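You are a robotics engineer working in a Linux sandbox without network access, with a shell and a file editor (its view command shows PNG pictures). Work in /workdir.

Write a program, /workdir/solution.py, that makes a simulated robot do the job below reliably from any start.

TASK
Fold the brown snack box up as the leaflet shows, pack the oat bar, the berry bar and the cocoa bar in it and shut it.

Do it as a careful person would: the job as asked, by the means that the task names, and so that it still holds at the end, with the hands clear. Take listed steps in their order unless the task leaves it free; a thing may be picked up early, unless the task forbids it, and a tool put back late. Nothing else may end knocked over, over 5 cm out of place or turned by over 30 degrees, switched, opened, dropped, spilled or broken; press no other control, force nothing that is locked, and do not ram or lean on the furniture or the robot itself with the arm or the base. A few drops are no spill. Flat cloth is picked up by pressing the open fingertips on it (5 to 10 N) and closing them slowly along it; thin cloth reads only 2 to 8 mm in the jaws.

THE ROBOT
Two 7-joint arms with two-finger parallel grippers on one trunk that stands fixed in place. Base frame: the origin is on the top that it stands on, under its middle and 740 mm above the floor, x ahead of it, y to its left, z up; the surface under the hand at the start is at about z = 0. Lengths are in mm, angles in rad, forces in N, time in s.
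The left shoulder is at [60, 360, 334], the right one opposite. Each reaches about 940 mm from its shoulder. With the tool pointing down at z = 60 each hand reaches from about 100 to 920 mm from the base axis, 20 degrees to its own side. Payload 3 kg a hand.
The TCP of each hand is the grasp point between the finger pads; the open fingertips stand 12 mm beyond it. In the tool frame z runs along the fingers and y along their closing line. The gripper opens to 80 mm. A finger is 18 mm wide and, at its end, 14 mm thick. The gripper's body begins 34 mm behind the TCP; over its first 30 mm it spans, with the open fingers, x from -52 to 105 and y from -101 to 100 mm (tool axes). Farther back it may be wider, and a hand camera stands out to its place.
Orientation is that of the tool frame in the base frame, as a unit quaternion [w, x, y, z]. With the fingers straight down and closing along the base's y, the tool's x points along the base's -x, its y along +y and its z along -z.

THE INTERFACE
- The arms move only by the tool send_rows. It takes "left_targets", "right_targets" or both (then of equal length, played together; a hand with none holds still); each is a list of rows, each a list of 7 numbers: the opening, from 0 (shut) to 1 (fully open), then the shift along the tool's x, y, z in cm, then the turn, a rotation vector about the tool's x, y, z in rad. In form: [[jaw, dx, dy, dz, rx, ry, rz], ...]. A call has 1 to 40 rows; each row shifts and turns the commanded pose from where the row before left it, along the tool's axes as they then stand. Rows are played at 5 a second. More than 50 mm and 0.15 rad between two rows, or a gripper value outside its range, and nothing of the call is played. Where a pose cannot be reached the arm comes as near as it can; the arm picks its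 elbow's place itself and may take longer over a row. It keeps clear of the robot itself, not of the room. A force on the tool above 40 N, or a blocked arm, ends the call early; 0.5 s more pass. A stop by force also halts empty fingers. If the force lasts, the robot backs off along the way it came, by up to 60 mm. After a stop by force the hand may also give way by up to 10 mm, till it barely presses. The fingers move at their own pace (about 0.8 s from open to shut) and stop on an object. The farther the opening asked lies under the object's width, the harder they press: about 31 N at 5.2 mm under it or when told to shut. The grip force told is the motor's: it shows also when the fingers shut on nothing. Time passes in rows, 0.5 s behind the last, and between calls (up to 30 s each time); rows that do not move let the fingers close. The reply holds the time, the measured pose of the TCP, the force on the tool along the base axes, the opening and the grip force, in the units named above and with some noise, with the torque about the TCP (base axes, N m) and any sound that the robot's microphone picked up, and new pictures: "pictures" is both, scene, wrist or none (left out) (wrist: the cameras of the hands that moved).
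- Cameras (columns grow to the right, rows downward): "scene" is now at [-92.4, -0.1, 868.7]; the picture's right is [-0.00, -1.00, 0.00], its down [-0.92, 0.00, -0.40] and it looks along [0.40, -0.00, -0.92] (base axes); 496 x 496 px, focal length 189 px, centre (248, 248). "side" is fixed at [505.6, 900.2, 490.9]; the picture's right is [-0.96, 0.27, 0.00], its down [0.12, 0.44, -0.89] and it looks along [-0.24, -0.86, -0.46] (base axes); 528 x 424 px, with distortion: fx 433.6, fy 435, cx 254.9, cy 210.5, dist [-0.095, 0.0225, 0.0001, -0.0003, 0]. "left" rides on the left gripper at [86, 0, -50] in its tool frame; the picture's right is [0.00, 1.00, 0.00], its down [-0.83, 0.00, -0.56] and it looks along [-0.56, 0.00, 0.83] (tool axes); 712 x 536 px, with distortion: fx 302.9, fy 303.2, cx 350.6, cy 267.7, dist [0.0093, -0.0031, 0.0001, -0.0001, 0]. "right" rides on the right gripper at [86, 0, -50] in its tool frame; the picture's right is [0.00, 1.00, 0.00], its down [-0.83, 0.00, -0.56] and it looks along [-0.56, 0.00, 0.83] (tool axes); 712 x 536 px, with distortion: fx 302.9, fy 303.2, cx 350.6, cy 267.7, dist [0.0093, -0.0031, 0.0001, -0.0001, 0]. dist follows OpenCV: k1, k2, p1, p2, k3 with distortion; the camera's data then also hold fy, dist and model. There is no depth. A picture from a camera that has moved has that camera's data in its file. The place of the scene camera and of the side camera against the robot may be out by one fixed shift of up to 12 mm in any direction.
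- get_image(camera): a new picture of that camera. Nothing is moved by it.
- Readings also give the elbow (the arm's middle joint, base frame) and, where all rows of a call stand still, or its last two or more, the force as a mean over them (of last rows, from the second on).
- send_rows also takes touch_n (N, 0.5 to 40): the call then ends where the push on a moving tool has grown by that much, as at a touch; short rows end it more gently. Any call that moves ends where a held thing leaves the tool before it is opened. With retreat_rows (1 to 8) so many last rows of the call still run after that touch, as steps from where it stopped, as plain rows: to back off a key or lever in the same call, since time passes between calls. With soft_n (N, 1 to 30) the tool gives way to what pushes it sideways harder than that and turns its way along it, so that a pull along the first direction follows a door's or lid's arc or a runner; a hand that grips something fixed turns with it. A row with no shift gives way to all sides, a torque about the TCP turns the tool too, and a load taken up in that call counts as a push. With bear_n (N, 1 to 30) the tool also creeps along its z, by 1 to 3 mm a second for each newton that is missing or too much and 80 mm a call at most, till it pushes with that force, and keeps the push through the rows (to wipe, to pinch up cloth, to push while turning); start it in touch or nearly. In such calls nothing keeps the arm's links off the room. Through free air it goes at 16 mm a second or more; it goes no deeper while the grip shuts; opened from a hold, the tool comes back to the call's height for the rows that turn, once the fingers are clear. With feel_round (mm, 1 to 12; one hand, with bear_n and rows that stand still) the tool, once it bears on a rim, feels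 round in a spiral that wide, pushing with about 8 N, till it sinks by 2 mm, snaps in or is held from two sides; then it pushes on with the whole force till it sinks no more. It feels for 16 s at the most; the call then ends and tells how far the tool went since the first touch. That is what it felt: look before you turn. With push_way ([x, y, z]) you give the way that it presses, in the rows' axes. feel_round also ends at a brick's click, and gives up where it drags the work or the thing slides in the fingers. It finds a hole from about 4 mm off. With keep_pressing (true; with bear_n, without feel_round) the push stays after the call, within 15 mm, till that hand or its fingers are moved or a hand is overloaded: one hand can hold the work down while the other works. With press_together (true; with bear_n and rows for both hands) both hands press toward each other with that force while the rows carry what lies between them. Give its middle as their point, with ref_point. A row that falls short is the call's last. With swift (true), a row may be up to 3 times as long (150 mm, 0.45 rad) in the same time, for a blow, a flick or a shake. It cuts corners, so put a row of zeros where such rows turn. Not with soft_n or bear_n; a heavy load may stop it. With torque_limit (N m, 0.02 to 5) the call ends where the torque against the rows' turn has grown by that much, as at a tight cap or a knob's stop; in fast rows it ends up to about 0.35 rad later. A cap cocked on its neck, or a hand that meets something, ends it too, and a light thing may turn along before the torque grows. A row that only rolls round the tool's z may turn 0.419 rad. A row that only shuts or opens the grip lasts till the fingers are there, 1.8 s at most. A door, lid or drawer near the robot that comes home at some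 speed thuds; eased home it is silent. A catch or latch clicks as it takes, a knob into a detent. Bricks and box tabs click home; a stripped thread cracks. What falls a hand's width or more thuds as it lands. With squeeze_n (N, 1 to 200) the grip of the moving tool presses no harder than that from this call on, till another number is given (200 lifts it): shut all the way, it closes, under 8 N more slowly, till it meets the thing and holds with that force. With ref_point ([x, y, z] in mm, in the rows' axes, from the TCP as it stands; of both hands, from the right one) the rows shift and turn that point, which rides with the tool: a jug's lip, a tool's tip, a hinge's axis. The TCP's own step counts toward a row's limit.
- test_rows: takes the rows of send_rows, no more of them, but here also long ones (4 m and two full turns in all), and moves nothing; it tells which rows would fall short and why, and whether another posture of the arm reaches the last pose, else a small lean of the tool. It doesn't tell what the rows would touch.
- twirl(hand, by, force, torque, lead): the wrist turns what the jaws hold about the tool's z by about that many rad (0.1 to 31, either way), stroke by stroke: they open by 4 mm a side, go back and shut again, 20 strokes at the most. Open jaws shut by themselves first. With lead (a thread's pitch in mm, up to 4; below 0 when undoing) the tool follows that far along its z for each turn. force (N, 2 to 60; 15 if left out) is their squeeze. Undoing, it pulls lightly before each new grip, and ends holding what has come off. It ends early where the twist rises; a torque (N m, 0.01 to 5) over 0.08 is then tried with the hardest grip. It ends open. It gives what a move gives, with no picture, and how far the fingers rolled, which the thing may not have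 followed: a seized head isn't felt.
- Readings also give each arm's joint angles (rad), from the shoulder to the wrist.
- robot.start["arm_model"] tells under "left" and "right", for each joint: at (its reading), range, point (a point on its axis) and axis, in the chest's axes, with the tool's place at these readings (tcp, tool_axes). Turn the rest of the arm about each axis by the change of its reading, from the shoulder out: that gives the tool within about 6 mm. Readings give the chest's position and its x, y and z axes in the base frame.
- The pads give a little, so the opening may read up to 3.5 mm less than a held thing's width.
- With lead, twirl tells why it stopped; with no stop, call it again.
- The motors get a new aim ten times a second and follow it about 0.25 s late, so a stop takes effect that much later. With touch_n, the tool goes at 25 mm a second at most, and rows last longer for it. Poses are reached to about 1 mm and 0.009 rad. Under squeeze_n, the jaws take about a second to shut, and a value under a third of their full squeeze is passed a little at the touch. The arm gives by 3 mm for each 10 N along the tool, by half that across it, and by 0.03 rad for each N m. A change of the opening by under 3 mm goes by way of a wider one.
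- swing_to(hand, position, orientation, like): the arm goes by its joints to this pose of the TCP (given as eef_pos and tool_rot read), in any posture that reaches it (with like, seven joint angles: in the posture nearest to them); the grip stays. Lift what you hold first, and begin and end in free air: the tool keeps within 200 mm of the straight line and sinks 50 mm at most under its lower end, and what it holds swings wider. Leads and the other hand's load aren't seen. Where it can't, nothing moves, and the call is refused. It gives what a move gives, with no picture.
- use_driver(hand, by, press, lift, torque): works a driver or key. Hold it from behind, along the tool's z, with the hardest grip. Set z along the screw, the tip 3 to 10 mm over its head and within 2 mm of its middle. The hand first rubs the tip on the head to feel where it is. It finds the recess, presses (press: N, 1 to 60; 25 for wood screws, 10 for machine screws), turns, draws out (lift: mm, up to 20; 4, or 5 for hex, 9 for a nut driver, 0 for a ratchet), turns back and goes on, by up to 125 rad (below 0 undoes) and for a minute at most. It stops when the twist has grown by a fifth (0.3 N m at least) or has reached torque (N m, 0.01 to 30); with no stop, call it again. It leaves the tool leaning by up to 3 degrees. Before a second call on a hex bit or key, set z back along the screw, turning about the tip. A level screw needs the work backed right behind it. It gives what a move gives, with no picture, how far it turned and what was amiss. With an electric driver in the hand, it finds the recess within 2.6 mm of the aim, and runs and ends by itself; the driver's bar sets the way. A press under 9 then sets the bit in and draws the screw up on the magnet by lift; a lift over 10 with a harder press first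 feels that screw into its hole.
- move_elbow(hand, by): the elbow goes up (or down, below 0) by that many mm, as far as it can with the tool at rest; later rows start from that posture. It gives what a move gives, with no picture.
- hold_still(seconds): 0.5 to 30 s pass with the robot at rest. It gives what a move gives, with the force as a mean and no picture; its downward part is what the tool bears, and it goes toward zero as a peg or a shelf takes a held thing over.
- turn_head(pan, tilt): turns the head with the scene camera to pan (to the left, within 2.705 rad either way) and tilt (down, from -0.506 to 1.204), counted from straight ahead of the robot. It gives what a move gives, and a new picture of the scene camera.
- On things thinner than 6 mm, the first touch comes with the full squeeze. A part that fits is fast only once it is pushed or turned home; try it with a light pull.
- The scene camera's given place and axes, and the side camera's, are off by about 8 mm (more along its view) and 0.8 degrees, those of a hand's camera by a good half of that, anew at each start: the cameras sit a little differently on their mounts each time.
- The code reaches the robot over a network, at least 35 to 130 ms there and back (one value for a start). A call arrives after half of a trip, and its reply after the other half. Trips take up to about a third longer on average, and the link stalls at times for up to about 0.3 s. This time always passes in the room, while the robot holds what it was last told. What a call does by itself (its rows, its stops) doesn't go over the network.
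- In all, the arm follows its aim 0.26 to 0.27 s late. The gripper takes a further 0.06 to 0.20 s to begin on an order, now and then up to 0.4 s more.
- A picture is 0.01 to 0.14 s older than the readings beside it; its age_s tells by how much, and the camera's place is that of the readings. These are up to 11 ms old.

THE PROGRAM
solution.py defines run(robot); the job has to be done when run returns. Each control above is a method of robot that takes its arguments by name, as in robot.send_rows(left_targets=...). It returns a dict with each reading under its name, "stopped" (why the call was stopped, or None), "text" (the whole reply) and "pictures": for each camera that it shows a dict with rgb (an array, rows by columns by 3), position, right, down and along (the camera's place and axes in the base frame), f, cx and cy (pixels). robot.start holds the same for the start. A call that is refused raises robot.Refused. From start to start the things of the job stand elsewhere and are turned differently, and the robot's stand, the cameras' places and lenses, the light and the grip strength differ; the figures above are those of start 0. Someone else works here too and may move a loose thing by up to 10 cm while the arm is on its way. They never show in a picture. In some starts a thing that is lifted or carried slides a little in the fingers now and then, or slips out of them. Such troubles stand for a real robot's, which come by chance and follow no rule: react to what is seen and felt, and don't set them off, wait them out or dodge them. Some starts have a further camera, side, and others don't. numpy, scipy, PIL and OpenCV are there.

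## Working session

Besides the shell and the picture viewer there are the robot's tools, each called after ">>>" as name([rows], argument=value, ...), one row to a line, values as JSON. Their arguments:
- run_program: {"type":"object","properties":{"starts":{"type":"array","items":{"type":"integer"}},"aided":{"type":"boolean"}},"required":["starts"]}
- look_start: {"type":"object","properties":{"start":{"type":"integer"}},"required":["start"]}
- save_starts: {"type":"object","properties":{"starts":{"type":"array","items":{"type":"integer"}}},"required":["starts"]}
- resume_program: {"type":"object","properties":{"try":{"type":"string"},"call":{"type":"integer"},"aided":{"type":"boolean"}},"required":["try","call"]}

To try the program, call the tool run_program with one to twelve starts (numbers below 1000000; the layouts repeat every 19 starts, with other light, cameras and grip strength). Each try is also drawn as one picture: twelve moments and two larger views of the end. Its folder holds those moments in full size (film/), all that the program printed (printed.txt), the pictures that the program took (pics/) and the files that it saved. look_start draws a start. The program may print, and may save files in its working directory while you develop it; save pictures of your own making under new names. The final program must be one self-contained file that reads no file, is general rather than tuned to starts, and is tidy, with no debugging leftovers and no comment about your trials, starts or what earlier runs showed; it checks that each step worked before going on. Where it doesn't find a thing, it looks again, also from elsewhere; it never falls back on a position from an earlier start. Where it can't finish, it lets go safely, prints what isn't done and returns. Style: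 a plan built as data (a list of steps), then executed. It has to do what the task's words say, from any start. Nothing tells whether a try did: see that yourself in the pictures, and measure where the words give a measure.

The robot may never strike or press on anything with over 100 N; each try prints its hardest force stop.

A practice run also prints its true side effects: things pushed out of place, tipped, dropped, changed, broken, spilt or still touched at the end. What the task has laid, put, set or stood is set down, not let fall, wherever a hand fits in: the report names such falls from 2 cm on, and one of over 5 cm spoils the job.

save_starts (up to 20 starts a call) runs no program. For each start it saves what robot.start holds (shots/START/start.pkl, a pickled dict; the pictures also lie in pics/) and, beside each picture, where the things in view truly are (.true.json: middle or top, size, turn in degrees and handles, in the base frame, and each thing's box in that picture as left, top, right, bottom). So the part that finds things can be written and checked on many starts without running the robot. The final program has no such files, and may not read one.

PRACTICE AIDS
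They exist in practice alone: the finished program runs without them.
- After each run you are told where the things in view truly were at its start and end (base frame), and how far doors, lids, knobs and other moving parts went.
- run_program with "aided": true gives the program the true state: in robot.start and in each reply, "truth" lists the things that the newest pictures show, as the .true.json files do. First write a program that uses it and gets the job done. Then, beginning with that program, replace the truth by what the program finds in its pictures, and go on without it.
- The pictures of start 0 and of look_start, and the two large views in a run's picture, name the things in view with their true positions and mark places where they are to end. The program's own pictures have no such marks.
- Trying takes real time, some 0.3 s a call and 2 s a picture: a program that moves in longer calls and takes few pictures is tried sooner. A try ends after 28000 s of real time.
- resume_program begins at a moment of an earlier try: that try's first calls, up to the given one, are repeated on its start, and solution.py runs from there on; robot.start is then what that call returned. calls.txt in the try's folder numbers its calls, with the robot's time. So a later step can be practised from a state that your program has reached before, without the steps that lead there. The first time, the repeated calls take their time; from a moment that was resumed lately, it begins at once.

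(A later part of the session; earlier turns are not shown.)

>>> run_program(starts=[67,70,71,57,58,60,61,62,64,73,20,21], aided=true)

```text
start 67: the program ran to its end; ended at 1419 s after 744 calls; force stops 0; side effects: none; picture: runs/108_start67/film.png
truly, at the start (base frame, mm): brown snack box middle [217.0, 30.0, 2.0], turned -166.0 degrees; oat bar middle [255.0, 363.0, 10.0], turned 72.0 degrees; brown snack box inside top [218.0, 28.0, 3.0], turned -166.0 degrees; berry bar middle [217.0, 560.0, 10.0], turned 34.0 degrees; cocoa bar middle [477.0, -320.0, 10.0], turned -60.0 degrees; leaflet middle [462.0, 45.0, 133.0], turned -83.0 degrees; brown snack box left back ear middle [351.0, -55.0, 2.0], turned to 0.0 degrees (shut 90.0, open 0.0); brown snack box left lid wing middle [369.0, -168.0, 2.0], turned to 0.0 degrees (shut 90.0, open 0.0); brown snack box left side middle [324.0, 56.0, 2.0], turned to 0.0 degrees (shut 90.0, open 0.0); battery pack middle [500.0, 370.0, 13.0], turned -168.0 degrees; brown snack box back wall middle [245.0, -82.0, 2.0], turned to -0.0 degrees (shut 90.0, open 0.0); charging chart middle [761.0, 50.0, 133.0], turned 90.0 degrees; brown snack box lid middle [271.0, -189.0, 2.0], turned to 0.0 degrees (shut 90.0, open 0.0); brown snack box left front ear middle [296.0, 170.0, 2.0], turned to -0.0 degrees (shut 90.0, open 0.0); brown snack box lid flap middle [296.0, -291.0, 2.0], turned to 0.0 degrees (shut 90.0, open 0.0); brown snack box front wall middle [190.0, 142.0, 2.0], turned to -0.0 degrees (shut 90.0, open 0.0)
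truly, at the end (base frame, mm): brown snack box middle [235.0, 46.0, 2.0], turned -180.0 degrees; oat bar middle [231.0, -21.0, 13.0], turned 0.0 degrees; brown snack box inside top [235.0, 44.0, 3.0], turned -180.0 degrees; berry bar middle [240.0, 20.0, 13.0], turned 0.0 degrees; cocoa bar middle [238.0, 79.0, 13.0], turned 0.0 degrees
truly, parts that move: brown snack box left back ear turns from 90 (shut) to 0 (open) degrees: 0 at the start, -12.5 to 156.4 on the way, 89.4 at the end; brown snack box left lid wing turns from 90 (shut) to 0 (open) degrees: 0 at the start, 0 to 155.1 on the way, 91.5 at the end; brown snack box left side turns from 90 (shut) to 0 (open) degrees: 0 at the start, 0 to 140.5 on the way, 89.1 at the end; brown snack box back wall turns from 90 (shut) to 0 (open) degrees: -0 at the start, -0.4 to 90.5 on the way, 87.2 at the end; brown snack box lid turns from 90 (shut) to 0 (open) degrees: 0 at the start, -1.9 to 91.2 on the way, 91.2 at the end; brown snack box left front ear turns from 90 (shut) to 0 (open) degrees: -0 at the start, -12.5 to 155.4 on the way, 89.6 at the end; brown snack box lid flap turns from 90 (shut) to 0 (open) degrees: 0 at the start, 0 to 107.3 on the way, 88 at the end; brown snack box front wall turns from 90 (shut) to 0 (open) degrees: -0 at the start, -0.1 to 90.6 on the way, 89.4 at the end
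   ! 65 3 clear_bar oat: the oat bar is still in the way
   ! 620 19 pack berry: the berry bar is hard to reach
end 744 1418 s; real 2111 cpu 299 (234.0,45.5,0.2) side+=88 side-=89 fe+=82 fe-=82 be+=86 be-=85 front=87 top=75 inner=82 back=87 lid=87 flap=66 wing+=89 wing-=90

start 70: the program ran to its end; ended at 996 s after 688 calls; force stops 2, the hardest at 40 N; side effects: none; picture: runs/108_start70/film.png
truly, at the start (base frame, mm): brown snack box middle [48.0, -175.0, 2.0], turned 160.0 degrees; oat bar middle [361.0, 394.0, 10.0], turned 178.0 degrees; brown snack box inside top [47.0, -176.0, 3.0], turned 160.0 degrees; berry bar middle [344.0, 257.0, 10.0], turned 106.0 degrees; cocoa bar middle [467.0, -472.0, 10.0], turned -109.0 degrees; charging chart middle [711.0, -100.0, 133.0], turned 90.0 degrees; leaflet middle [383.0, -141.0, 133.0], turned -97.0 degrees; battery pack middle [450.0, 220.0, 13.0], turned -168.0 degrees; battery pack middle [910.0, 100.0, 28.0], turned 90.0 degrees; battery pack middle [910.0, -410.0, 28.0], turned 90.0 degrees
truly, at the end (base frame, mm): brown snack box middle [284.0, -70.0, 2.0], turned -180.0 degrees; oat bar middle [361.0, 394.0, 10.0], turned 178.0 degrees; brown snack box inside top [284.0, -71.0, 3.0], turned -180.0 degrees; berry bar middle [550.0, 409.0, 10.0], turned 90.0 degrees; cocoa bar middle [467.0, -472.0, 10.0], turned -109.0 degrees; brown snack box inner wall middle [284.0, 38.0, 60.0], turned to 25.6 degrees (shut 90.0, open 0.0); brown snack box right front ear middle [224.0, 21.0, 28.0], turned to 85.4 degrees (shut 90.0, open 0.0); brown snack box wall top middle [284.0, 53.0, 39.0], turned to 56.6 degrees (shut 90.0, open 0.0); brown snack box front wall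 middle [284.0, 38.0, 19.0], turned to 46.4 degrees (shut 90.0, open 0.0); brown snack box right side middle [195.0, -70.0, 25.0], turned to 83.2 degrees (shut 90.0, open 0.0); brown snack box left front ear middle [345.0, 20.0, 28.0], turned to 86.4 degrees (shut 90.0, open 0.0); brown snack box right back ear middle [222.0, -160.0, 28.0], turned to 85.2 degrees (shut 90.0, open 0.0); brown snack box left side middle [374.0, -70.0, 25.0], turned to 83.4 degrees (shut 90.0, open 0.0); brown snack box left back ear middle [348.0, -160.0, 28.0], turned to 84.6 degrees (shut 90.0, open 0.0); brown snack box back wall middle [285.0, -185.0, 2.0], turned to 0.0 degrees (shut 90.0, open 0.0); leaflet middle [518.0, -140.0, 133.0], turned -91.0 degrees
truly, parts that move: brown snack box left back ear turns from 90 (shut) to 0 (open) degrees: 0 at the start, -12.1 to 156.6 on the way, 84.6 at the end; brown snack box left side turns from 90 (shut) to 0 (open) degrees: 0 at the start, 0 to 140.3 on the way, 83.4 at the end; brown snack box left front ear turns from 90 (shut) to 0 (open) degrees: -0 at the start, -12.1 to 158 on the way, 86.4 at the end; brown snack box wall top turns from 90 (shut) to 0 (open) degrees: -0 at the start, -0.3 to 98.3 on the way, 56.6 at the end; brown snack box inner wall turns from 90 (shut) to 0 (open) degrees: 0 at the start, -0.4 to 106.6 on the way, 25.6 at the end; brown snack box front wall turns from 90 (shut) to 0 (open) degrees: -0 at the start, -0 to 90.6 on the way, 46.4 at the end; brown snack box back wall turns from 90 (shut) to 0 (open) degrees: -0 at the start, -2.9 to 13.2 on the way, 0 at the end; brown snack box right side turns from 90 (shut) to 0 (open) degrees: 0 at the start, 0 to 139.9 on the way, 83.2 at the end
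remedy repress 20.0
remedy fwd 19.1
remedy up 12.5
remedy again 16.6
remedy again 12.2
remedy repress 30.6
remedy fwd 30.5
remedy up 30.4
remedy again 30.8
remedy again 31.0
   ! 483 13 roll_over: the left hand was stopped: stopped in row 3 (left hand): the force on the tool passed its limit at 40 N (the r
remedy repress 35.8
remedy fwd 35.5
remedy up 35.4
remedy again 36.3
remedy again 36.1
   ! 602 13 roll_over: the left hand was stopped: stopped in row 6 (left hand): the force on the tool passed its limit at 40 N (the r
remedy repress 32.9
remedy fwd 31.7
remedy up 32.2
remedy again 32.1
remedy again 32.3
FAILED 13 roll the front wall over till its tabs click the card does not stay folded
end 688 995 s; real 1880 cpu 214 (284.4,-70.7,0.2) side+=83 side-=82 fe+=68 fe-=85 be+=88 be-=86 front=45 top=53 inner=31

start 71: the program ran to its end; ended at 166 s after 111 calls; force stops 0; side effects: none; picture: runs/108_start71/film.png
truly, at the start (base frame, mm): brown snack box middle [56.0, 173.0, 2.0], turned 179.0 degrees; oat bar middle [236.0, 418.0, 10.0], turned 35.0 degrees; brown snack box inside top [56.0, 171.0, 3.0], turned 179.0 degrees; berry bar middle [380.0, 563.0, 10.0], turned -178.0 degrees; cocoa bar middle [337.0, -258.0, 10.0], turned -166.0 degrees; charging chart middle [711.0, 100.0, 133.0], turned 90.0 degrees; battery pack middle [450.0, 420.0, 13.0], turned -168.0 degrees; leaflet middle [434.0, 100.0, 133.0], turned -92.0 degrees; brown snack box left front ear middle [169.0, 288.0, 2.0], turned to -0.0 degrees (shut 90.0, open 0.0); battery pack middle [910.0, 300.0, 28.0], turned 90.0 degrees
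truly, at the end (base frame, mm): brown snack box middle [56.0, 173.0, 2.0], turned 179.0 degrees; oat bar middle [236.0, 418.0, 10.0], turned 35.0 degrees; brown snack box inside top [56.0, 171.0, 3.0], turned 179.0 degrees; berry bar middle [380.0, 563.0, 10.0], turned -178.0 degrees; cocoa bar middle [337.0, -258.0, 10.0], turned -166.0 degrees; battery pack middle [450.0, 420.0, 13.0], turned -168.0 degrees
truly, parts that move: brown snack box left front ear turns from 90 (shut) to 0 (open) degrees: -0 at the start, -0 to -0 on the way, -0 at the end; brown snack box left back ear turns from 90 (shut) to 0 (open) degrees: 0 at the start, 0 to 0 on the way, 0 at the end; brown snack box left side turns from 90 (shut) to 0 (open) degrees: 0 at the start, 0 to 0 on the way, 0 at the end; brown snack box left lid wing turns from 90 (shut) to 0 (open) degrees: 0 at the start, 0 to 0 on the way, 0 at the end
   ! 31 1 set_leaflet_aside: the leaflet does not get to its place
   ! 47 1 set_leaflet_aside: the leaflet does not get to its place
   ! 63 1 set_leaflet_aside: the leaflet does not get to its place
   ! 79 1 set_leaflet_aside: the leaflet does not get to its place
   ! 95 1 set_leaflet_aside: the leaflet does not get to its place
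   ! 111 1 set_leaflet_aside: the leaflet does not get to its place
FAILED 1 set the leaflet aside the leaflet does not get to its place
end 111 166 s; real 425 cpu 65 (55.6,175.1,-1.4)

start 57: the program ran to its end; ended at 1387 s after 740 calls; force stops 1, the hardest at 40 N; side effects: none; picture: runs/108_start57/film.png
truly, at the start (base frame, mm): brown snack box middle [191.0, -192.0, 2.0], turned 169.0 degrees; oat bar middle [277.0, 389.0, 10.0], turned 148.0 degrees; brown snack box inside top [191.0, -194.0, 3.0], turned 169.0 degrees; berry bar middle [452.0, 433.0, 10.0], turned 47.0 degrees; cocoa bar middle [421.0, -520.0, 10.0], turned -11.0 degrees; battery pack middle [500.0, 270.0, 13.0], turned -168.0 degrees; leaflet middle [461.0, -100.0, 133.0], turned -82.0 degrees; charging chart middle [761.0, -50.0, 133.0], turned 90.0 degrees; brown snack box left back ear middle [277.0, -326.0, 2.0], turned to 0.0 degrees (shut 90.0, open 0.0); brown snack box left side middle [299.0, -214.0, 2.0], turned to 0.0 degrees (shut 90.0, open 0.0); battery pack middle [960.0, -360.0, 28.0], turned 90.0 degrees
truly, at the end (base frame, mm): brown snack box middle [232.0, 41.0, 2.0], turned -180.0 degrees; oat bar middle [232.0, -24.0, 13.0], turned -179.0 degrees; brown snack box inside top [232.0, 39.0, 3.0], turned -180.0 degrees; berry bar middle [231.0, 15.0, 13.0], turned 0.0 degrees; cocoa bar middle [232.0, 74.0, 13.0], turned 0.0 degrees; leaflet middle [466.0, -104.0, 133.0], turned -82.0 degrees
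truly, parts that move: brown snack box left back ear turns from 90 (shut) to 0 (open) degrees: 0 at the start, -7 to 155.7 on the way, 89.4 at the end; brown snack box left side turns from 90 (shut) to 0 (open) degrees: 0 at the start, 0 to 137.9 on the way, 89.6 at the end; brown snack box left lid wing turns from 90 (shut) to 0 (open) degrees: 0 at the start, 0 to 159.3 on the way, 94.2 at the end; brown snack box back wall turns from 90 (shut) to 0 (open) degrees: -0 at the start, -0.1 to 90.5 on the way, 87.3 at the end; brown snack box lid turns from 90 (shut) to 0 (open) degrees: 0 at the start, -1.8 to 92.1 on the way, 92.1 at the end; brown snack box lid flap turns from 90 (shut) to 0 (open) degrees: 0 at the start, 0 to 107 on the way, 87.3 at the end; brown snack box left front ear turns from 90 (shut) to 0 (open) degrees: -0 at the start, -7.1 to 156.9 on the way, 89.6 at the end; brown snack box inner wall turns from 90 (shut) to 0 (open) degrees: 0 at the start, 0 to 107.2 on the way, 91.9 at the end
   ! 165 7 fold_side side-: the left hand was stopped: stopped in row 2 (right hand): the force on the tool passed its limit at 40 N (the 
remedy repress 9.0
   ! 617 19 pack berry: the berry bar is not in the fingers
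end 740 1386 s; real 2099 cpu 266 (231.1,40.2,0.5) side+=88 side-=89 fe+=87 fe-=81 be+=88 be-=87 front=86 top=77 inner=82 back=87 lid=87 flap=63 wing+=93 wing-=90

start 58: the program ran to its end; ended at 1309 s after 689 calls; force stops 0; side effects: none; picture: runs/108_start58/film.png
truly, at the start (base frame, mm): brown snack box middle [40.0, 192.0, 2.0], turned -179.0 degrees; oat bar middle [264.0, 520.0, 10.0], turned 141.0 degrees; brown snack box inside top [40.0, 191.0, 3.0], turned -179.0 degrees; berry bar middle [388.0, 612.0, 10.0], turned 80.0 degrees; cocoa bar middle [271.0, -205.0, 10.0], turned 15.0 degrees; leaflet middle [402.0, 109.0, 133.0], turned -86.0 degrees; charging chart middle [711.0, 100.0, 133.0], turned 90.0 degrees; battery pack middle [450.0, 420.0, 13.0], turned -168.0 degrees; brown snack box left back ear middle [153.0, 80.0, 2.0], turned to 0.0 degrees (shut 90.0, open 0.0); brown snack box left lid wing middle [146.0, -34.0, 2.0], turned to 0.0 degrees (shut 90.0, open 0.0); brown snack box left side middle [150.0, 195.0, 2.0], turned to 0.0 degrees (shut 90.0, open 0.0)
truly, at the end (base frame, mm): brown snack box middle [187.0, 42.0, 2.0], turned -180.0 degrees; oat bar middle [189.0, -20.0, 13.0], turned 1.0 degrees; brown snack box inside top [187.0, 41.0, 3.0], turned -180.0 degrees; berry bar middle [186.0, 16.0, 13.0], turned 0.0 degrees; cocoa bar middle [184.0, 77.0, 13.0], turned 180.0 degrees; battery pack middle [450.0, 420.0, 13.0], turned -168.0 degrees
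truly, parts that move: brown snack box left back ear turns from 90 (shut) to 0 (open) degrees: 0 at the start, -9.3 to 155.5 on the way, 89.4 at the end; brown snack box left lid wing turns from 90 (shut) to 0 (open) degrees: 0 at the start, 0 to 158.8 on the way, 94 at the end; brown snack box left side turns from 90 (shut) to 0 (open) degrees: 0 at the start, 0 to 139 on the way, 89.2 at the end; brown snack box left front ear turns from 90 (shut) to 0 (open) degrees: -0 at the start, -9.4 to 154.4 on the way, 89.6 at the end; brown snack box back wall turns from 90 (shut) to 0 (open) degrees: -0 at the start, -0.5 to 90.5 on the way, 87.3 at the end; brown snack box lid turns from 90 (shut) to 0 (open) degrees: 0 at the start, -1.9 to 92.1 on the way, 92.1 at the end; brown snack box lid flap turns from 90 (shut) to 0 (open) degrees: 0 at the start, 0 to 107.4 on the way, 87.4 at the end; brown snack box right lid wing turns from 90 (shut) to 0 (open) degrees: 0 at the start, 0 to 155.6 on the way, 92 at the end
   ! 538 18 pack oat: the oat bar is hard to reach
end 688 1308 s; real 2105 cpu 274 (185.5,42.0,0.1) side+=87 side-=89 fe+=82 fe-=82 be+=87 be-=84 front=87 top=77 inner=84 back=86 lid=87 flap=66 wing+=90 wing-=90

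start 60: the program ran to its end; ended at 1352 s after 724 calls; force stops 0; side effects: none; picture: runs/108_start60/film.png
truly, at the start (base frame, mm): brown snack box middle [163.0, 128.0, 2.0], turned 167.0 degrees; oat bar middle [401.0, 259.0, 10.0], turned -98.0 degrees; brown snack box inside top [163.0, 126.0, 3.0], turned 167.0 degrees; berry bar middle [277.0, 475.0, 10.0], turned -148.0 degrees; cocoa bar middle [487.0, -386.0, 10.0], turned -80.0 degrees; leaflet middle [473.0, -60.0, 133.0], turned -96.0 degrees; battery pack middle [500.0, 370.0, 13.0], turned -168.0 degrees; charging chart middle [761.0, 50.0, 133.0], turned 90.0 degrees; brown snack box left side middle [270.0, 103.0, 2.0], turned to 0.0 degrees (shut 90.0, open 0.0); brown snack box left back ear middle [245.0, -8.0, 2.0], turned to 0.0 degrees (shut 90.0, open 0.0); brown snack box left front ear middle [296.0, 218.0, 2.0], turned to -0.0 degrees (shut 90.0, open 0.0); brown snack box left lid wing middle [210.0, -117.0, 2.0], turned to 0.0 degrees (shut 90.0, open 0.0)
truly, at the end (base frame, mm): brown snack box middle [250.0, 40.0, 2.0], turned 180.0 degrees; oat bar middle [251.0, -22.0, 13.0], turned 0.0 degrees; brown snack box inside top [250.0, 38.0, 3.0], turned 180.0 degrees; berry bar middle [248.0, 15.0, 13.0], turned 0.0 degrees; cocoa bar middle [249.0, 74.0, 13.0], turned 180.0 degrees
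truly, parts that move: brown snack box left side turns from 90 (shut) to 0 (open) degrees: 0 at the start, 0 to 140.3 on the way, 89.2 at the end; brown snack box left back ear turns from 90 (shut) to 0 (open) degrees: 0 at the start, -12 to 155 on the way, 89.4 at the end; brown snack box left front ear turns from 90 (shut) to 0 (open) degrees: -0 at the start, -12.1 to 168.6 on the way, 89.6 at the end; brown snack box left lid wing turns from 90 (shut) to 0 (open) degrees: 0 at the start, 0 to 160.7 on the way, 94.9 at the end; brown snack box lid turns from 90 (shut) to 0 (open) degrees: 0 at the start, -1.9 to 92.6 on the way, 92.6 at the end; brown snack box back wall turns from 90 (shut) to 0 (open) degrees: -0 at the start, -0.3 to 90.5 on the way, 87.3 at the end; brown snack box right lid wing turns from 90 (shut) to 0 (open) degrees: 0 at the start, 0 to 147.2 on the way, 87.8 at the end; brown snack box right back ear turns from 90 (shut) to 0 (open) degrees: 0 at the start, -41.2 to 155.3 on the way, 89.4 at the end
   ! 598 19 pack berry: the berry bar is hard to reach
end 724 1351 s; real 2064 cpu 250 (248.4,38.3,-0.2) side+=87 side-=89 fe+=92 fe-=81 be+=83 be-=84 front=86 top=76 inner=85 back=87 lid=86 flap=65 wing+=94 wing-=86

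start 61: the program ran to its end; ended at 1285 s after 704 calls; force stops 0; side effects: none; picture: runs/108_start61/film.png
truly, at the start (base frame, mm): brown snack box middle [197.0, -119.0, 2.0], turned 143.0 degrees; oat bar middle [551.0, 444.0, 10.0], turned 60.0 degrees; brown snack box inside top [195.0, -120.0, 3.0], turned 143.0 degrees; berry bar middle [327.0, 366.0, 10.0], turned -175.0 degrees; cocoa bar middle [438.0, -478.0, 10.0], turned 58.0 degrees; leaflet middle [500.0, -62.0, 133.0], turned -91.0 degrees; battery pack middle [500.0, 270.0, 13.0], turned -168.0 degrees; charging chart middle [761.0, -50.0, 133.0], turned 90.0 degrees; brown snack box left front ear middle [355.0, -91.0, 2.0], turned to -0.0 degrees (shut 90.0, open 0.0)
truly, at the end (base frame, mm): brown snack box middle [299.0, 40.0, 2.0], turned -180.0 degrees; oat bar middle [301.0, -24.0, 13.0], turned 0.0 degrees; brown snack box inside top [299.0, 38.0, 3.0], turned -180.0 degrees; berry bar middle [300.0, 13.0, 13.0], turned -179.0 degrees; cocoa bar middle [297.0, 73.0, 13.0], turned -179.0 degrees
truly, parts that move: brown snack box left front ear turns from 90 (shut) to 0 (open) degrees: -0 at the start, -8.4 to 159.7 on the way, 89.6 at the end; brown snack box left back ear turns from 90 (shut) to 0 (open) degrees: 0 at the start, -8.4 to 155.8 on the way, 89.4 at the end; brown snack box left lid wing turns from 90 (shut) to 0 (open) degrees: 0 at the start, 0 to 159.1 on the way, 94 at the end; brown snack box left side turns from 90 (shut) to 0 (open) degrees: 0 at the start, 0 to 138.6 on the way, 89.5 at the end; brown snack box inner wall turns from 90 (shut) to 0 (open) degrees: 0 at the start, -1.3 to 109.7 on the way, 92.4 at the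 end; brown snack box wall top turns from 90 (shut) to 0 (open) degrees: -0 at the start, -0.2 to 97.5 on the way, 86.7 at the end; brown snack box front wall turns from 90 (shut) to 0 (open) degrees: -0 at the start, -0.1 to 90.6 on the way, 89.4 at the end; brown snack box back wall turns from 90 (shut) to 0 (open) degrees: -0 at the start, -0.1 to 90.5 on the way, 87.2 at the end
end 704 1284 s; real 2055 cpu 251 (297.5,37.2,0.5) side+=88 side-=89 fe+=84 fe-=81 be+=84 be-=84 front=86 top=74 inner=83 back=88 lid=86 flap=65 wing+=93 wing-=86

start 62: the program ran to its end; ended at 1302 s after 701 calls; force stops 0; side effects: none; picture: runs/108_start62/film.png
truly, at the start (base frame, mm): brown snack box middle [106.0, -195.0, 2.0], turned -174.0 degrees; oat bar middle [311.0, -134.0, 10.0], turned -123.0 degrees; brown snack box inside top [106.0, -197.0, 3.0], turned -174.0 degrees; berry bar middle [266.0, 200.0, 10.0], turned -150.0 degrees; cocoa bar middle [534.0, -467.0, 10.0], turned 150.0 degrees; leaflet middle [484.0, -136.0, 133.0], turned -88.0 degrees; battery pack middle [500.0, 170.0, 13.0], turned -168.0 degrees; charging chart middle [761.0, -150.0, 133.0], turned 90.0 degrees; brown snack box left lid wing middle [228.0, -413.0, 2.0], turned to 0.0 degrees (shut 90.0, open 0.0); brown snack box left front ear middle [204.0, -68.0, 2.0], turned to -0.0 degrees (shut 90.0, open 0.0)
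truly, at the end (base frame, mm): brown snack box middle [276.0, 44.0, 2.0], turned -179.0 degrees; oat bar middle [279.0, -20.0, 13.0], turned 1.0 degrees; brown snack box inside top [276.0, 42.0, 3.0], turned -179.0 degrees; berry bar middle [280.0, 19.0, 13.0], turned -179.0 degrees; cocoa bar middle [277.0, 79.0, 13.0], turned -179.0 degrees; leaflet middle [487.0, -134.0, 133.0], turned -88.0 degrees
truly, parts that move: brown snack box left lid wing turns from 90 (shut) to 0 (open) degrees: 0 at the start, 0 to 160.1 on the way, 94.7 at the end; brown snack box left front ear turns from 90 (shut) to 0 (open) degrees: -0 at the start, -9.8 to 157.8 on the way, 89.6 at the end; brown snack box left back ear turns from 90 (shut) to 0 (open) degrees: 0 at the start, -9.8 to 158.2 on the way, 89.4 at the end; brown snack box lid turns from 90 (shut) to 0 (open) degrees: 0 at the start, -1.9 to 92.5 on the way, 92.5 at the end; brown snack box back wall turns from 90 (shut) to 0 (open) degrees: -0 at the start, -0.1 to 90.5 on the way, 87.3 at the end; brown snack box left side turns from 90 (shut) to 0 (open) degrees: 0 at the start, 0 to 138.9 on the way, 89.5 at the end; brown snack box lid flap turns from 90 (shut) to 0 (open) degrees: 0 at the start, 0 to 108.2 on the way, 87.1 at the end; brown snack box front wall turns from 90 (shut) to 0 (open) degrees: -0 at the start, -0.1 to 90.6 on the way, 89.4 at the end
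   ! 574 19 pack berry: the berry bar is not in the fingers
end 701 1301 s; real 2125 cpu 271 (276.0,42.3,0.8) side+=88 side-=89 fe+=86 fe-=81 be+=88 be-=85 front=86 top=74 inner=82 back=87 lid=86 flap=65 wing+=94 wing-=90

start 64: the program ran to its end; ended at 1432 s after 757 calls; force stops 0; side effects: none; picture: runs/108_start64/film.png
truly, at the start (base frame, mm): brown snack box middle [89.0, -167.0, 2.0], turned 177.0 degrees; oat bar middle [234.0, 219.0, 10.0], turned -88.0 degrees; brown snack box inside top [89.0, -169.0, 3.0], turned 177.0 degrees; berry bar middle [334.0, 353.0, 10.0], turned 170.0 degrees; cocoa bar middle [393.0, -564.0, 10.0], turned -126.0 degrees; charging chart middle [761.0, -150.0, 133.0], turned 90.0 degrees; leaflet middle [405.0, -145.0, 133.0], turned -94.0 degrees; battery pack middle [500.0, 170.0, 13.0], turned -168.0 degrees; brown snack box left lid wing middle [177.0, -400.0, 2.0], turned to 0.0 degrees (shut 90.0, open 0.0); brown snack box left back ear middle [193.0, -287.0, 2.0], turned to 0.0 degrees (shut 90.0, open 0.0); battery pack middle [960.0, 50.0, 28.0], turned 90.0 degrees
truly, at the end (base frame, mm): brown snack box middle [190.0, 41.0, 2.0], turned -179.0 degrees; oat bar middle [193.0, -23.0, 13.0], turned -179.0 degrees; brown snack box inside top [190.0, 39.0, 3.0], turned -179.0 degrees; berry bar middle [193.0, 14.0, 13.0], turned -179.0 degrees; cocoa bar middle [194.0, 75.0, 13.0], turned 0.0 degrees; leaflet middle [408.0, -145.0, 133.0], turned -94.0 degrees; espresso lid middle [114.0, 682.0, 7.0], turned 27.0 degrees
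truly, parts that move: brown snack box left lid wing turns from 90 (shut) to 0 (open) degrees: 0 at the start, 0 to 161.1 on the way, 95.3 at the end; brown snack box left back ear turns from 90 (shut) to 0 (open) degrees: 0 at the start, -6.8 to 156.4 on the way, 89.4 at the end; brown snack box left side turns from 90 (shut) to 0 (open) degrees: 0 at the start, 0 to 137.8 on the way, 89.4 at the end; brown snack box lid turns from 90 (shut) to 0 (open) degrees: 0 at the start, -1.9 to 92.5 on the way, 92.5 at the end; brown snack box left front ear turns from 90 (shut) to 0 (open) degrees: -0 at the start, -6.9 to 156.2 on the way, 89.6 at the end; brown snack box front wall turns from 90 (shut) to 0 (open) degrees: -0 at the start, -0.1 to 90.6 on the way, 89.4 at the end; brown snack box wall top turns from 90 (shut) to 0 (open) degrees: -0 at the start, -0.2 to 97.7 on the way, 86.3 at the end; brown snack box inner wall turns from 90 (shut) to 0 (open) degrees: 0 at the start, -1.6 to 106.9 on the way, 92.8 at the end
   ! 59 3 clear_bar oat: the oat bar is not in the fingers
   ! 76 3 clear_bar oat: the oat bar is still in the way
end 757 1431 s; real 2128 cpu 270 (190.1,40.4,0.7) side+=87 side-=89 fe+=82 fe-=82 be+=87 be-=86 front=87 top=76 inner=84 back=86 lid=87 flap=65 wing+=94 wing-=89

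start 73: the program ran to its end; ended at 1341 s after 702 calls; force stops 0; side effects: none; picture: runs/108_start73/film.png
truly, at the start (base frame, mm): brown snack box middle [43.0, 179.0, 2.0], turned 160.0 degrees; oat bar middle [280.0, 367.0, 10.0], turned 89.0 degrees; brown snack box inside top [43.0, 178.0, 3.0], turned 160.0 degrees; berry bar middle [333.0, 580.0, 10.0], turned -128.0 degrees; cocoa bar middle [455.0, -292.0, 10.0], turned -162.0 degrees; leaflet middle [366.0, 21.0, 133.0], turned -87.0 degrees; charging chart middle [711.0, 100.0, 133.0], turned 90.0 degrees; battery pack middle [450.0, 420.0, 13.0], turned -168.0 degrees
truly, at the end (base frame, mm): brown snack box middle [152.0, 43.0, 2.0], turned 180.0 degrees; oat bar middle [153.0, -21.0, 13.0], turned 0.0 degrees; brown snack box inside top [152.0, 41.0, 3.0], turned 180.0 degrees; berry bar middle [151.0, 15.0, 13.0], turned 180.0 degrees; cocoa bar middle [156.0, 78.0, 13.0], turned -180.0 degrees; battery pack middle [450.0, 420.0, 13.0], turned -168.0 degrees
truly, parts that move: brown snack box left side turns from 90 (shut) to 0 (open) degrees: 0 at the start, -0.1 to 140.1 on the way, 89.3 at the end; brown snack box left back ear turns from 90 (shut) to 0 (open) degrees: 0 at the start, -11.6 to 156.7 on the way, 89.4 at the end; brown snack box left front ear turns from 90 (shut) to 0 (open) degrees: -0 at the start, -11.7 to 155 on the way, 89.6 at the end; brown snack box left lid wing turns from 90 (shut) to 0 (open) degrees: 0 at the start, 0 to 159.1 on the way, 93.9 at the end; brown snack box back wall turns from 90 (shut) to 0 (open) degrees: -0 at the start, -0.2 to 90.5 on the way, 87.3 at the end; brown snack box front wall turns from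 90 (shut) to 0 (open) degrees: -0 at the start, -0.1 to 90.6 on the way, 89.4 at the end; brown snack box right side turns from 90 (shut) to 0 (open) degrees: 0 at the start, 0 to 139.7 on the way, 89.3 at the end; brown snack box wall top turns from 90 (shut) to 0 (open) degrees: -0 at the start, -0.3 to 97.6 on the way, 86.2 at the end
   ! 61 3 clear_bar oat: the oat bar is still in the way
end 701 1340 s; real 2054 cpu 249 (151.4,42.6,-0.1) side+=87 side-=89 fe+=82 fe-=87 be+=87 be-=85 front=87 top=78 inner=84 back=87 lid=86 flap=66 wing+=92 wing-=90

start 20: the program ran to its end; ended at 1307 s after 692 calls; force stops 0; side effects: none; picture: runs/108_start20/film.png
truly, at the start (base frame, mm): brown snack box middle [40.0, 192.0, 2.0], turned -179.0 degrees; oat bar middle [264.0, 520.0, 10.0], turned 140.0 degrees; brown snack box inside top [40.0, 191.0, 3.0], turned -179.0 degrees; berry bar middle [388.0, 611.0, 10.0], turned 80.0 degrees; cocoa bar middle [271.0, -205.0, 10.0], turned 15.0 degrees; charging chart middle [711.0, 100.0, 133.0], turned 90.0 degrees; leaflet middle [402.0, 109.0, 133.0], turned -86.0 degrees; battery pack middle [450.0, 420.0, 13.0], turned -168.0 degrees; brown snack box left front ear middle [148.0, 312.0, 2.0], turned to -0.0 degrees (shut 90.0, open 0.0); brown snack box left side middle [150.0, 195.0, 2.0], turned to 0.0 degrees (shut 90.0, open 0.0)
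truly, at the end (base frame, mm): brown snack box middle [186.0, 37.0, 2.0], turned 180.0 degrees; oat bar middle [185.0, -26.0, 13.0], turned 0.0 degrees; brown snack box inside top [186.0, 36.0, 3.0], turned 180.0 degrees; berry bar middle [187.0, 11.0, 13.0], turned 0.0 degrees; battery pack middle [450.0, 420.0, 13.0], turned -168.0 degrees
truly, parts that move: brown snack box left front ear turns from 90 (shut) to 0 (open) degrees: -0 at the start, -9.2 to 159.8 on the way, 89.6 at the end; brown snack box left side turns from 90 (shut) to 0 (open) degrees: 0 at the start, 0 to 138.9 on the way, 89.2 at the end; brown snack box left back ear turns from 90 (shut) to 0 (open) degrees: 0 at the start, -9.2 to 156.4 on the way, 89.4 at the end; brown snack box left lid wing turns from 90 (shut) to 0 (open) degrees: 0 at the start, 0 to 157.2 on the way, 92.9 at the end; brown snack box back wall turns from 90 (shut) to 0 (open) degrees: -0 at the start, -0.3 to 90.5 on the way, 87.3 at the end; brown snack box lid turns from 90 (shut) to 0 (open) degrees: 0 at the start, -1.9 to 92.6 on the way, 92.6 at the end; brown snack box lid flap turns from 90 (shut) to 0 (open) degrees: 0 at the start, 0 to 108.3 on the way, 87 at the end; brown snack box right lid wing turns from 90 (shut) to 0 (open) degrees: 0 at the start, 0 to 154.1 on the way, 91.3 at the end
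   ! 543 18 pack oat: the oat bar is hard to reach
end 691 1306 s; real 2117 cpu 278 (185.4,36.7,-0.2) side+=87 side-=89 fe+=86 fe-=82 be+=86 be-=84 front=87 top=76 inner=82 back=86 lid=87 flap=66 wing+=91 wing-=90

start 21: the program ran to its end; ended at 1414 s after 778 calls; force stops 2, the hardest at 40 N; side effects: none; picture: runs/108_start21/film.png
truly, at the start (base frame, mm): brown snack box middle [191.0, -168.0, 2.0], turned 161.0 degrees; oat bar middle [339.0, 349.0, 10.0], turned -95.0 degrees; brown snack box inside top [190.0, -169.0, 3.0], turned 161.0 degrees; berry bar middle [497.0, 340.0, 10.0], turned 172.0 degrees; cocoa bar middle [483.0, -441.0, 10.0], turned -13.0 degrees; leaflet middle [477.0, -139.0, 133.0], turned -93.0 degrees; battery pack middle [500.0, 170.0, 13.0], turned -168.0 degrees; brown snack box left side middle [295.0, -203.0, 2.0], turned to 0.0 degrees (shut 90.0, open 0.0); brown snack box left back ear middle [258.0, -312.0, 2.0], turned to 0.0 degrees (shut 90.0, open 0.0); brown snack box left front ear middle [333.0, -92.0, 2.0], turned to -0.0 degrees (shut 90.0, open 0.0); charging chart middle [761.0, -150.0, 133.0], turned 90.0 degrees; brown snack box left lid wing middle [212.0, -416.0, 2.0], turned to 0.0 degrees (shut 90.0, open 0.0); brown snack box inner wall middle [245.0, -8.0, 2.0], turned to 0.0 degrees (shut 90.0, open 0.0); brown snack box back wall middle [154.0, -277.0, 2.0], turned to -0.0 degrees (shut 90.0, open 0.0)
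truly, at the end (base frame, mm): brown snack box middle [264.0, 37.0, 2.0], turned -180.0 degrees; oat bar middle [263.0, -28.0, 13.0], turned -180.0 degrees; brown snack box inside top [264.0, 35.0, 3.0], turned -180.0 degrees; berry bar middle [264.0, 10.0, 13.0], turned -180.0 degrees; cocoa bar middle [266.0, 71.0, 13.0], turned 0.0 degrees; leaflet middle [482.0, -141.0, 133.0], turned -93.0 degrees
truly, parts that move: brown snack box left side turns from 90 (shut) to 0 (open) degrees: 0 at the start, 0 to 137.5 on the way, 89.2 at the end; brown snack box left back ear turns from 90 (shut) to 0 (open) degrees: 0 at the start, -6.2 to 154 on the way, 89.4 at the end; brown snack box left front ear turns from 90 (shut) to 0 (open) degrees: -0 at the start, -6.2 to 156.3 on the way, 89.6 at the end; brown snack box left lid wing turns from 90 (shut) to 0 (open) degrees: 0 at the start, 0 to 157.9 on the way, 93.4 at the end; brown snack box inner wall turns from 90 (shut) to 0 (open) degrees: 0 at the start, 0 to 108.5 on the way, 92 at the end; brown snack box back wall turns from 90 (shut) to 0 (open) degrees: -0 at the start, -0.1 to 90.5 on the way, 87.3 at the end; brown snack box lid turns from 90 (shut) to 0 (open) degrees: 0 at the start, -1.9 to 92.6 on the way, 92.6 at the end; brown snack box front wall turns from 90 (shut) to 0 (open) degrees: -0 at the start, -0 to 90.6 on the way, 89.4 at the end
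   ! 24 1 set_leaflet_aside: the leaflet does not get to its place
   ! 112 5 clear_bar cocoa: the cocoa bar is still in the way
   ! 167 6 fold_side side+: the right hand was stopped: stopped in row 8 (left hand): the force on the tool passed its limit at 40 N (the 
   ! 254 8 fold_ear front ear-: the left hand was stopped: stopped in row 19 (right hand): the force on the tool passed its limit at 40 N (the
remedy repress 16.9
remedy fwd 15.6
remedy up 9.3
   ! 682 20 pack cocoa: the right hand was stopped: stopped in row 9 (right hand): the held thing left the tool; the commanded pose is
end 777 1414 s; real 2155 cpu 304 (263.1,36.0,0.0) side+=88 side-=89 fe+=82 fe-=82 be+=83 be-=84 front=87 top=76 inner=82 back=87 lid=87 flap=66 wing+=93 wing-=92
```

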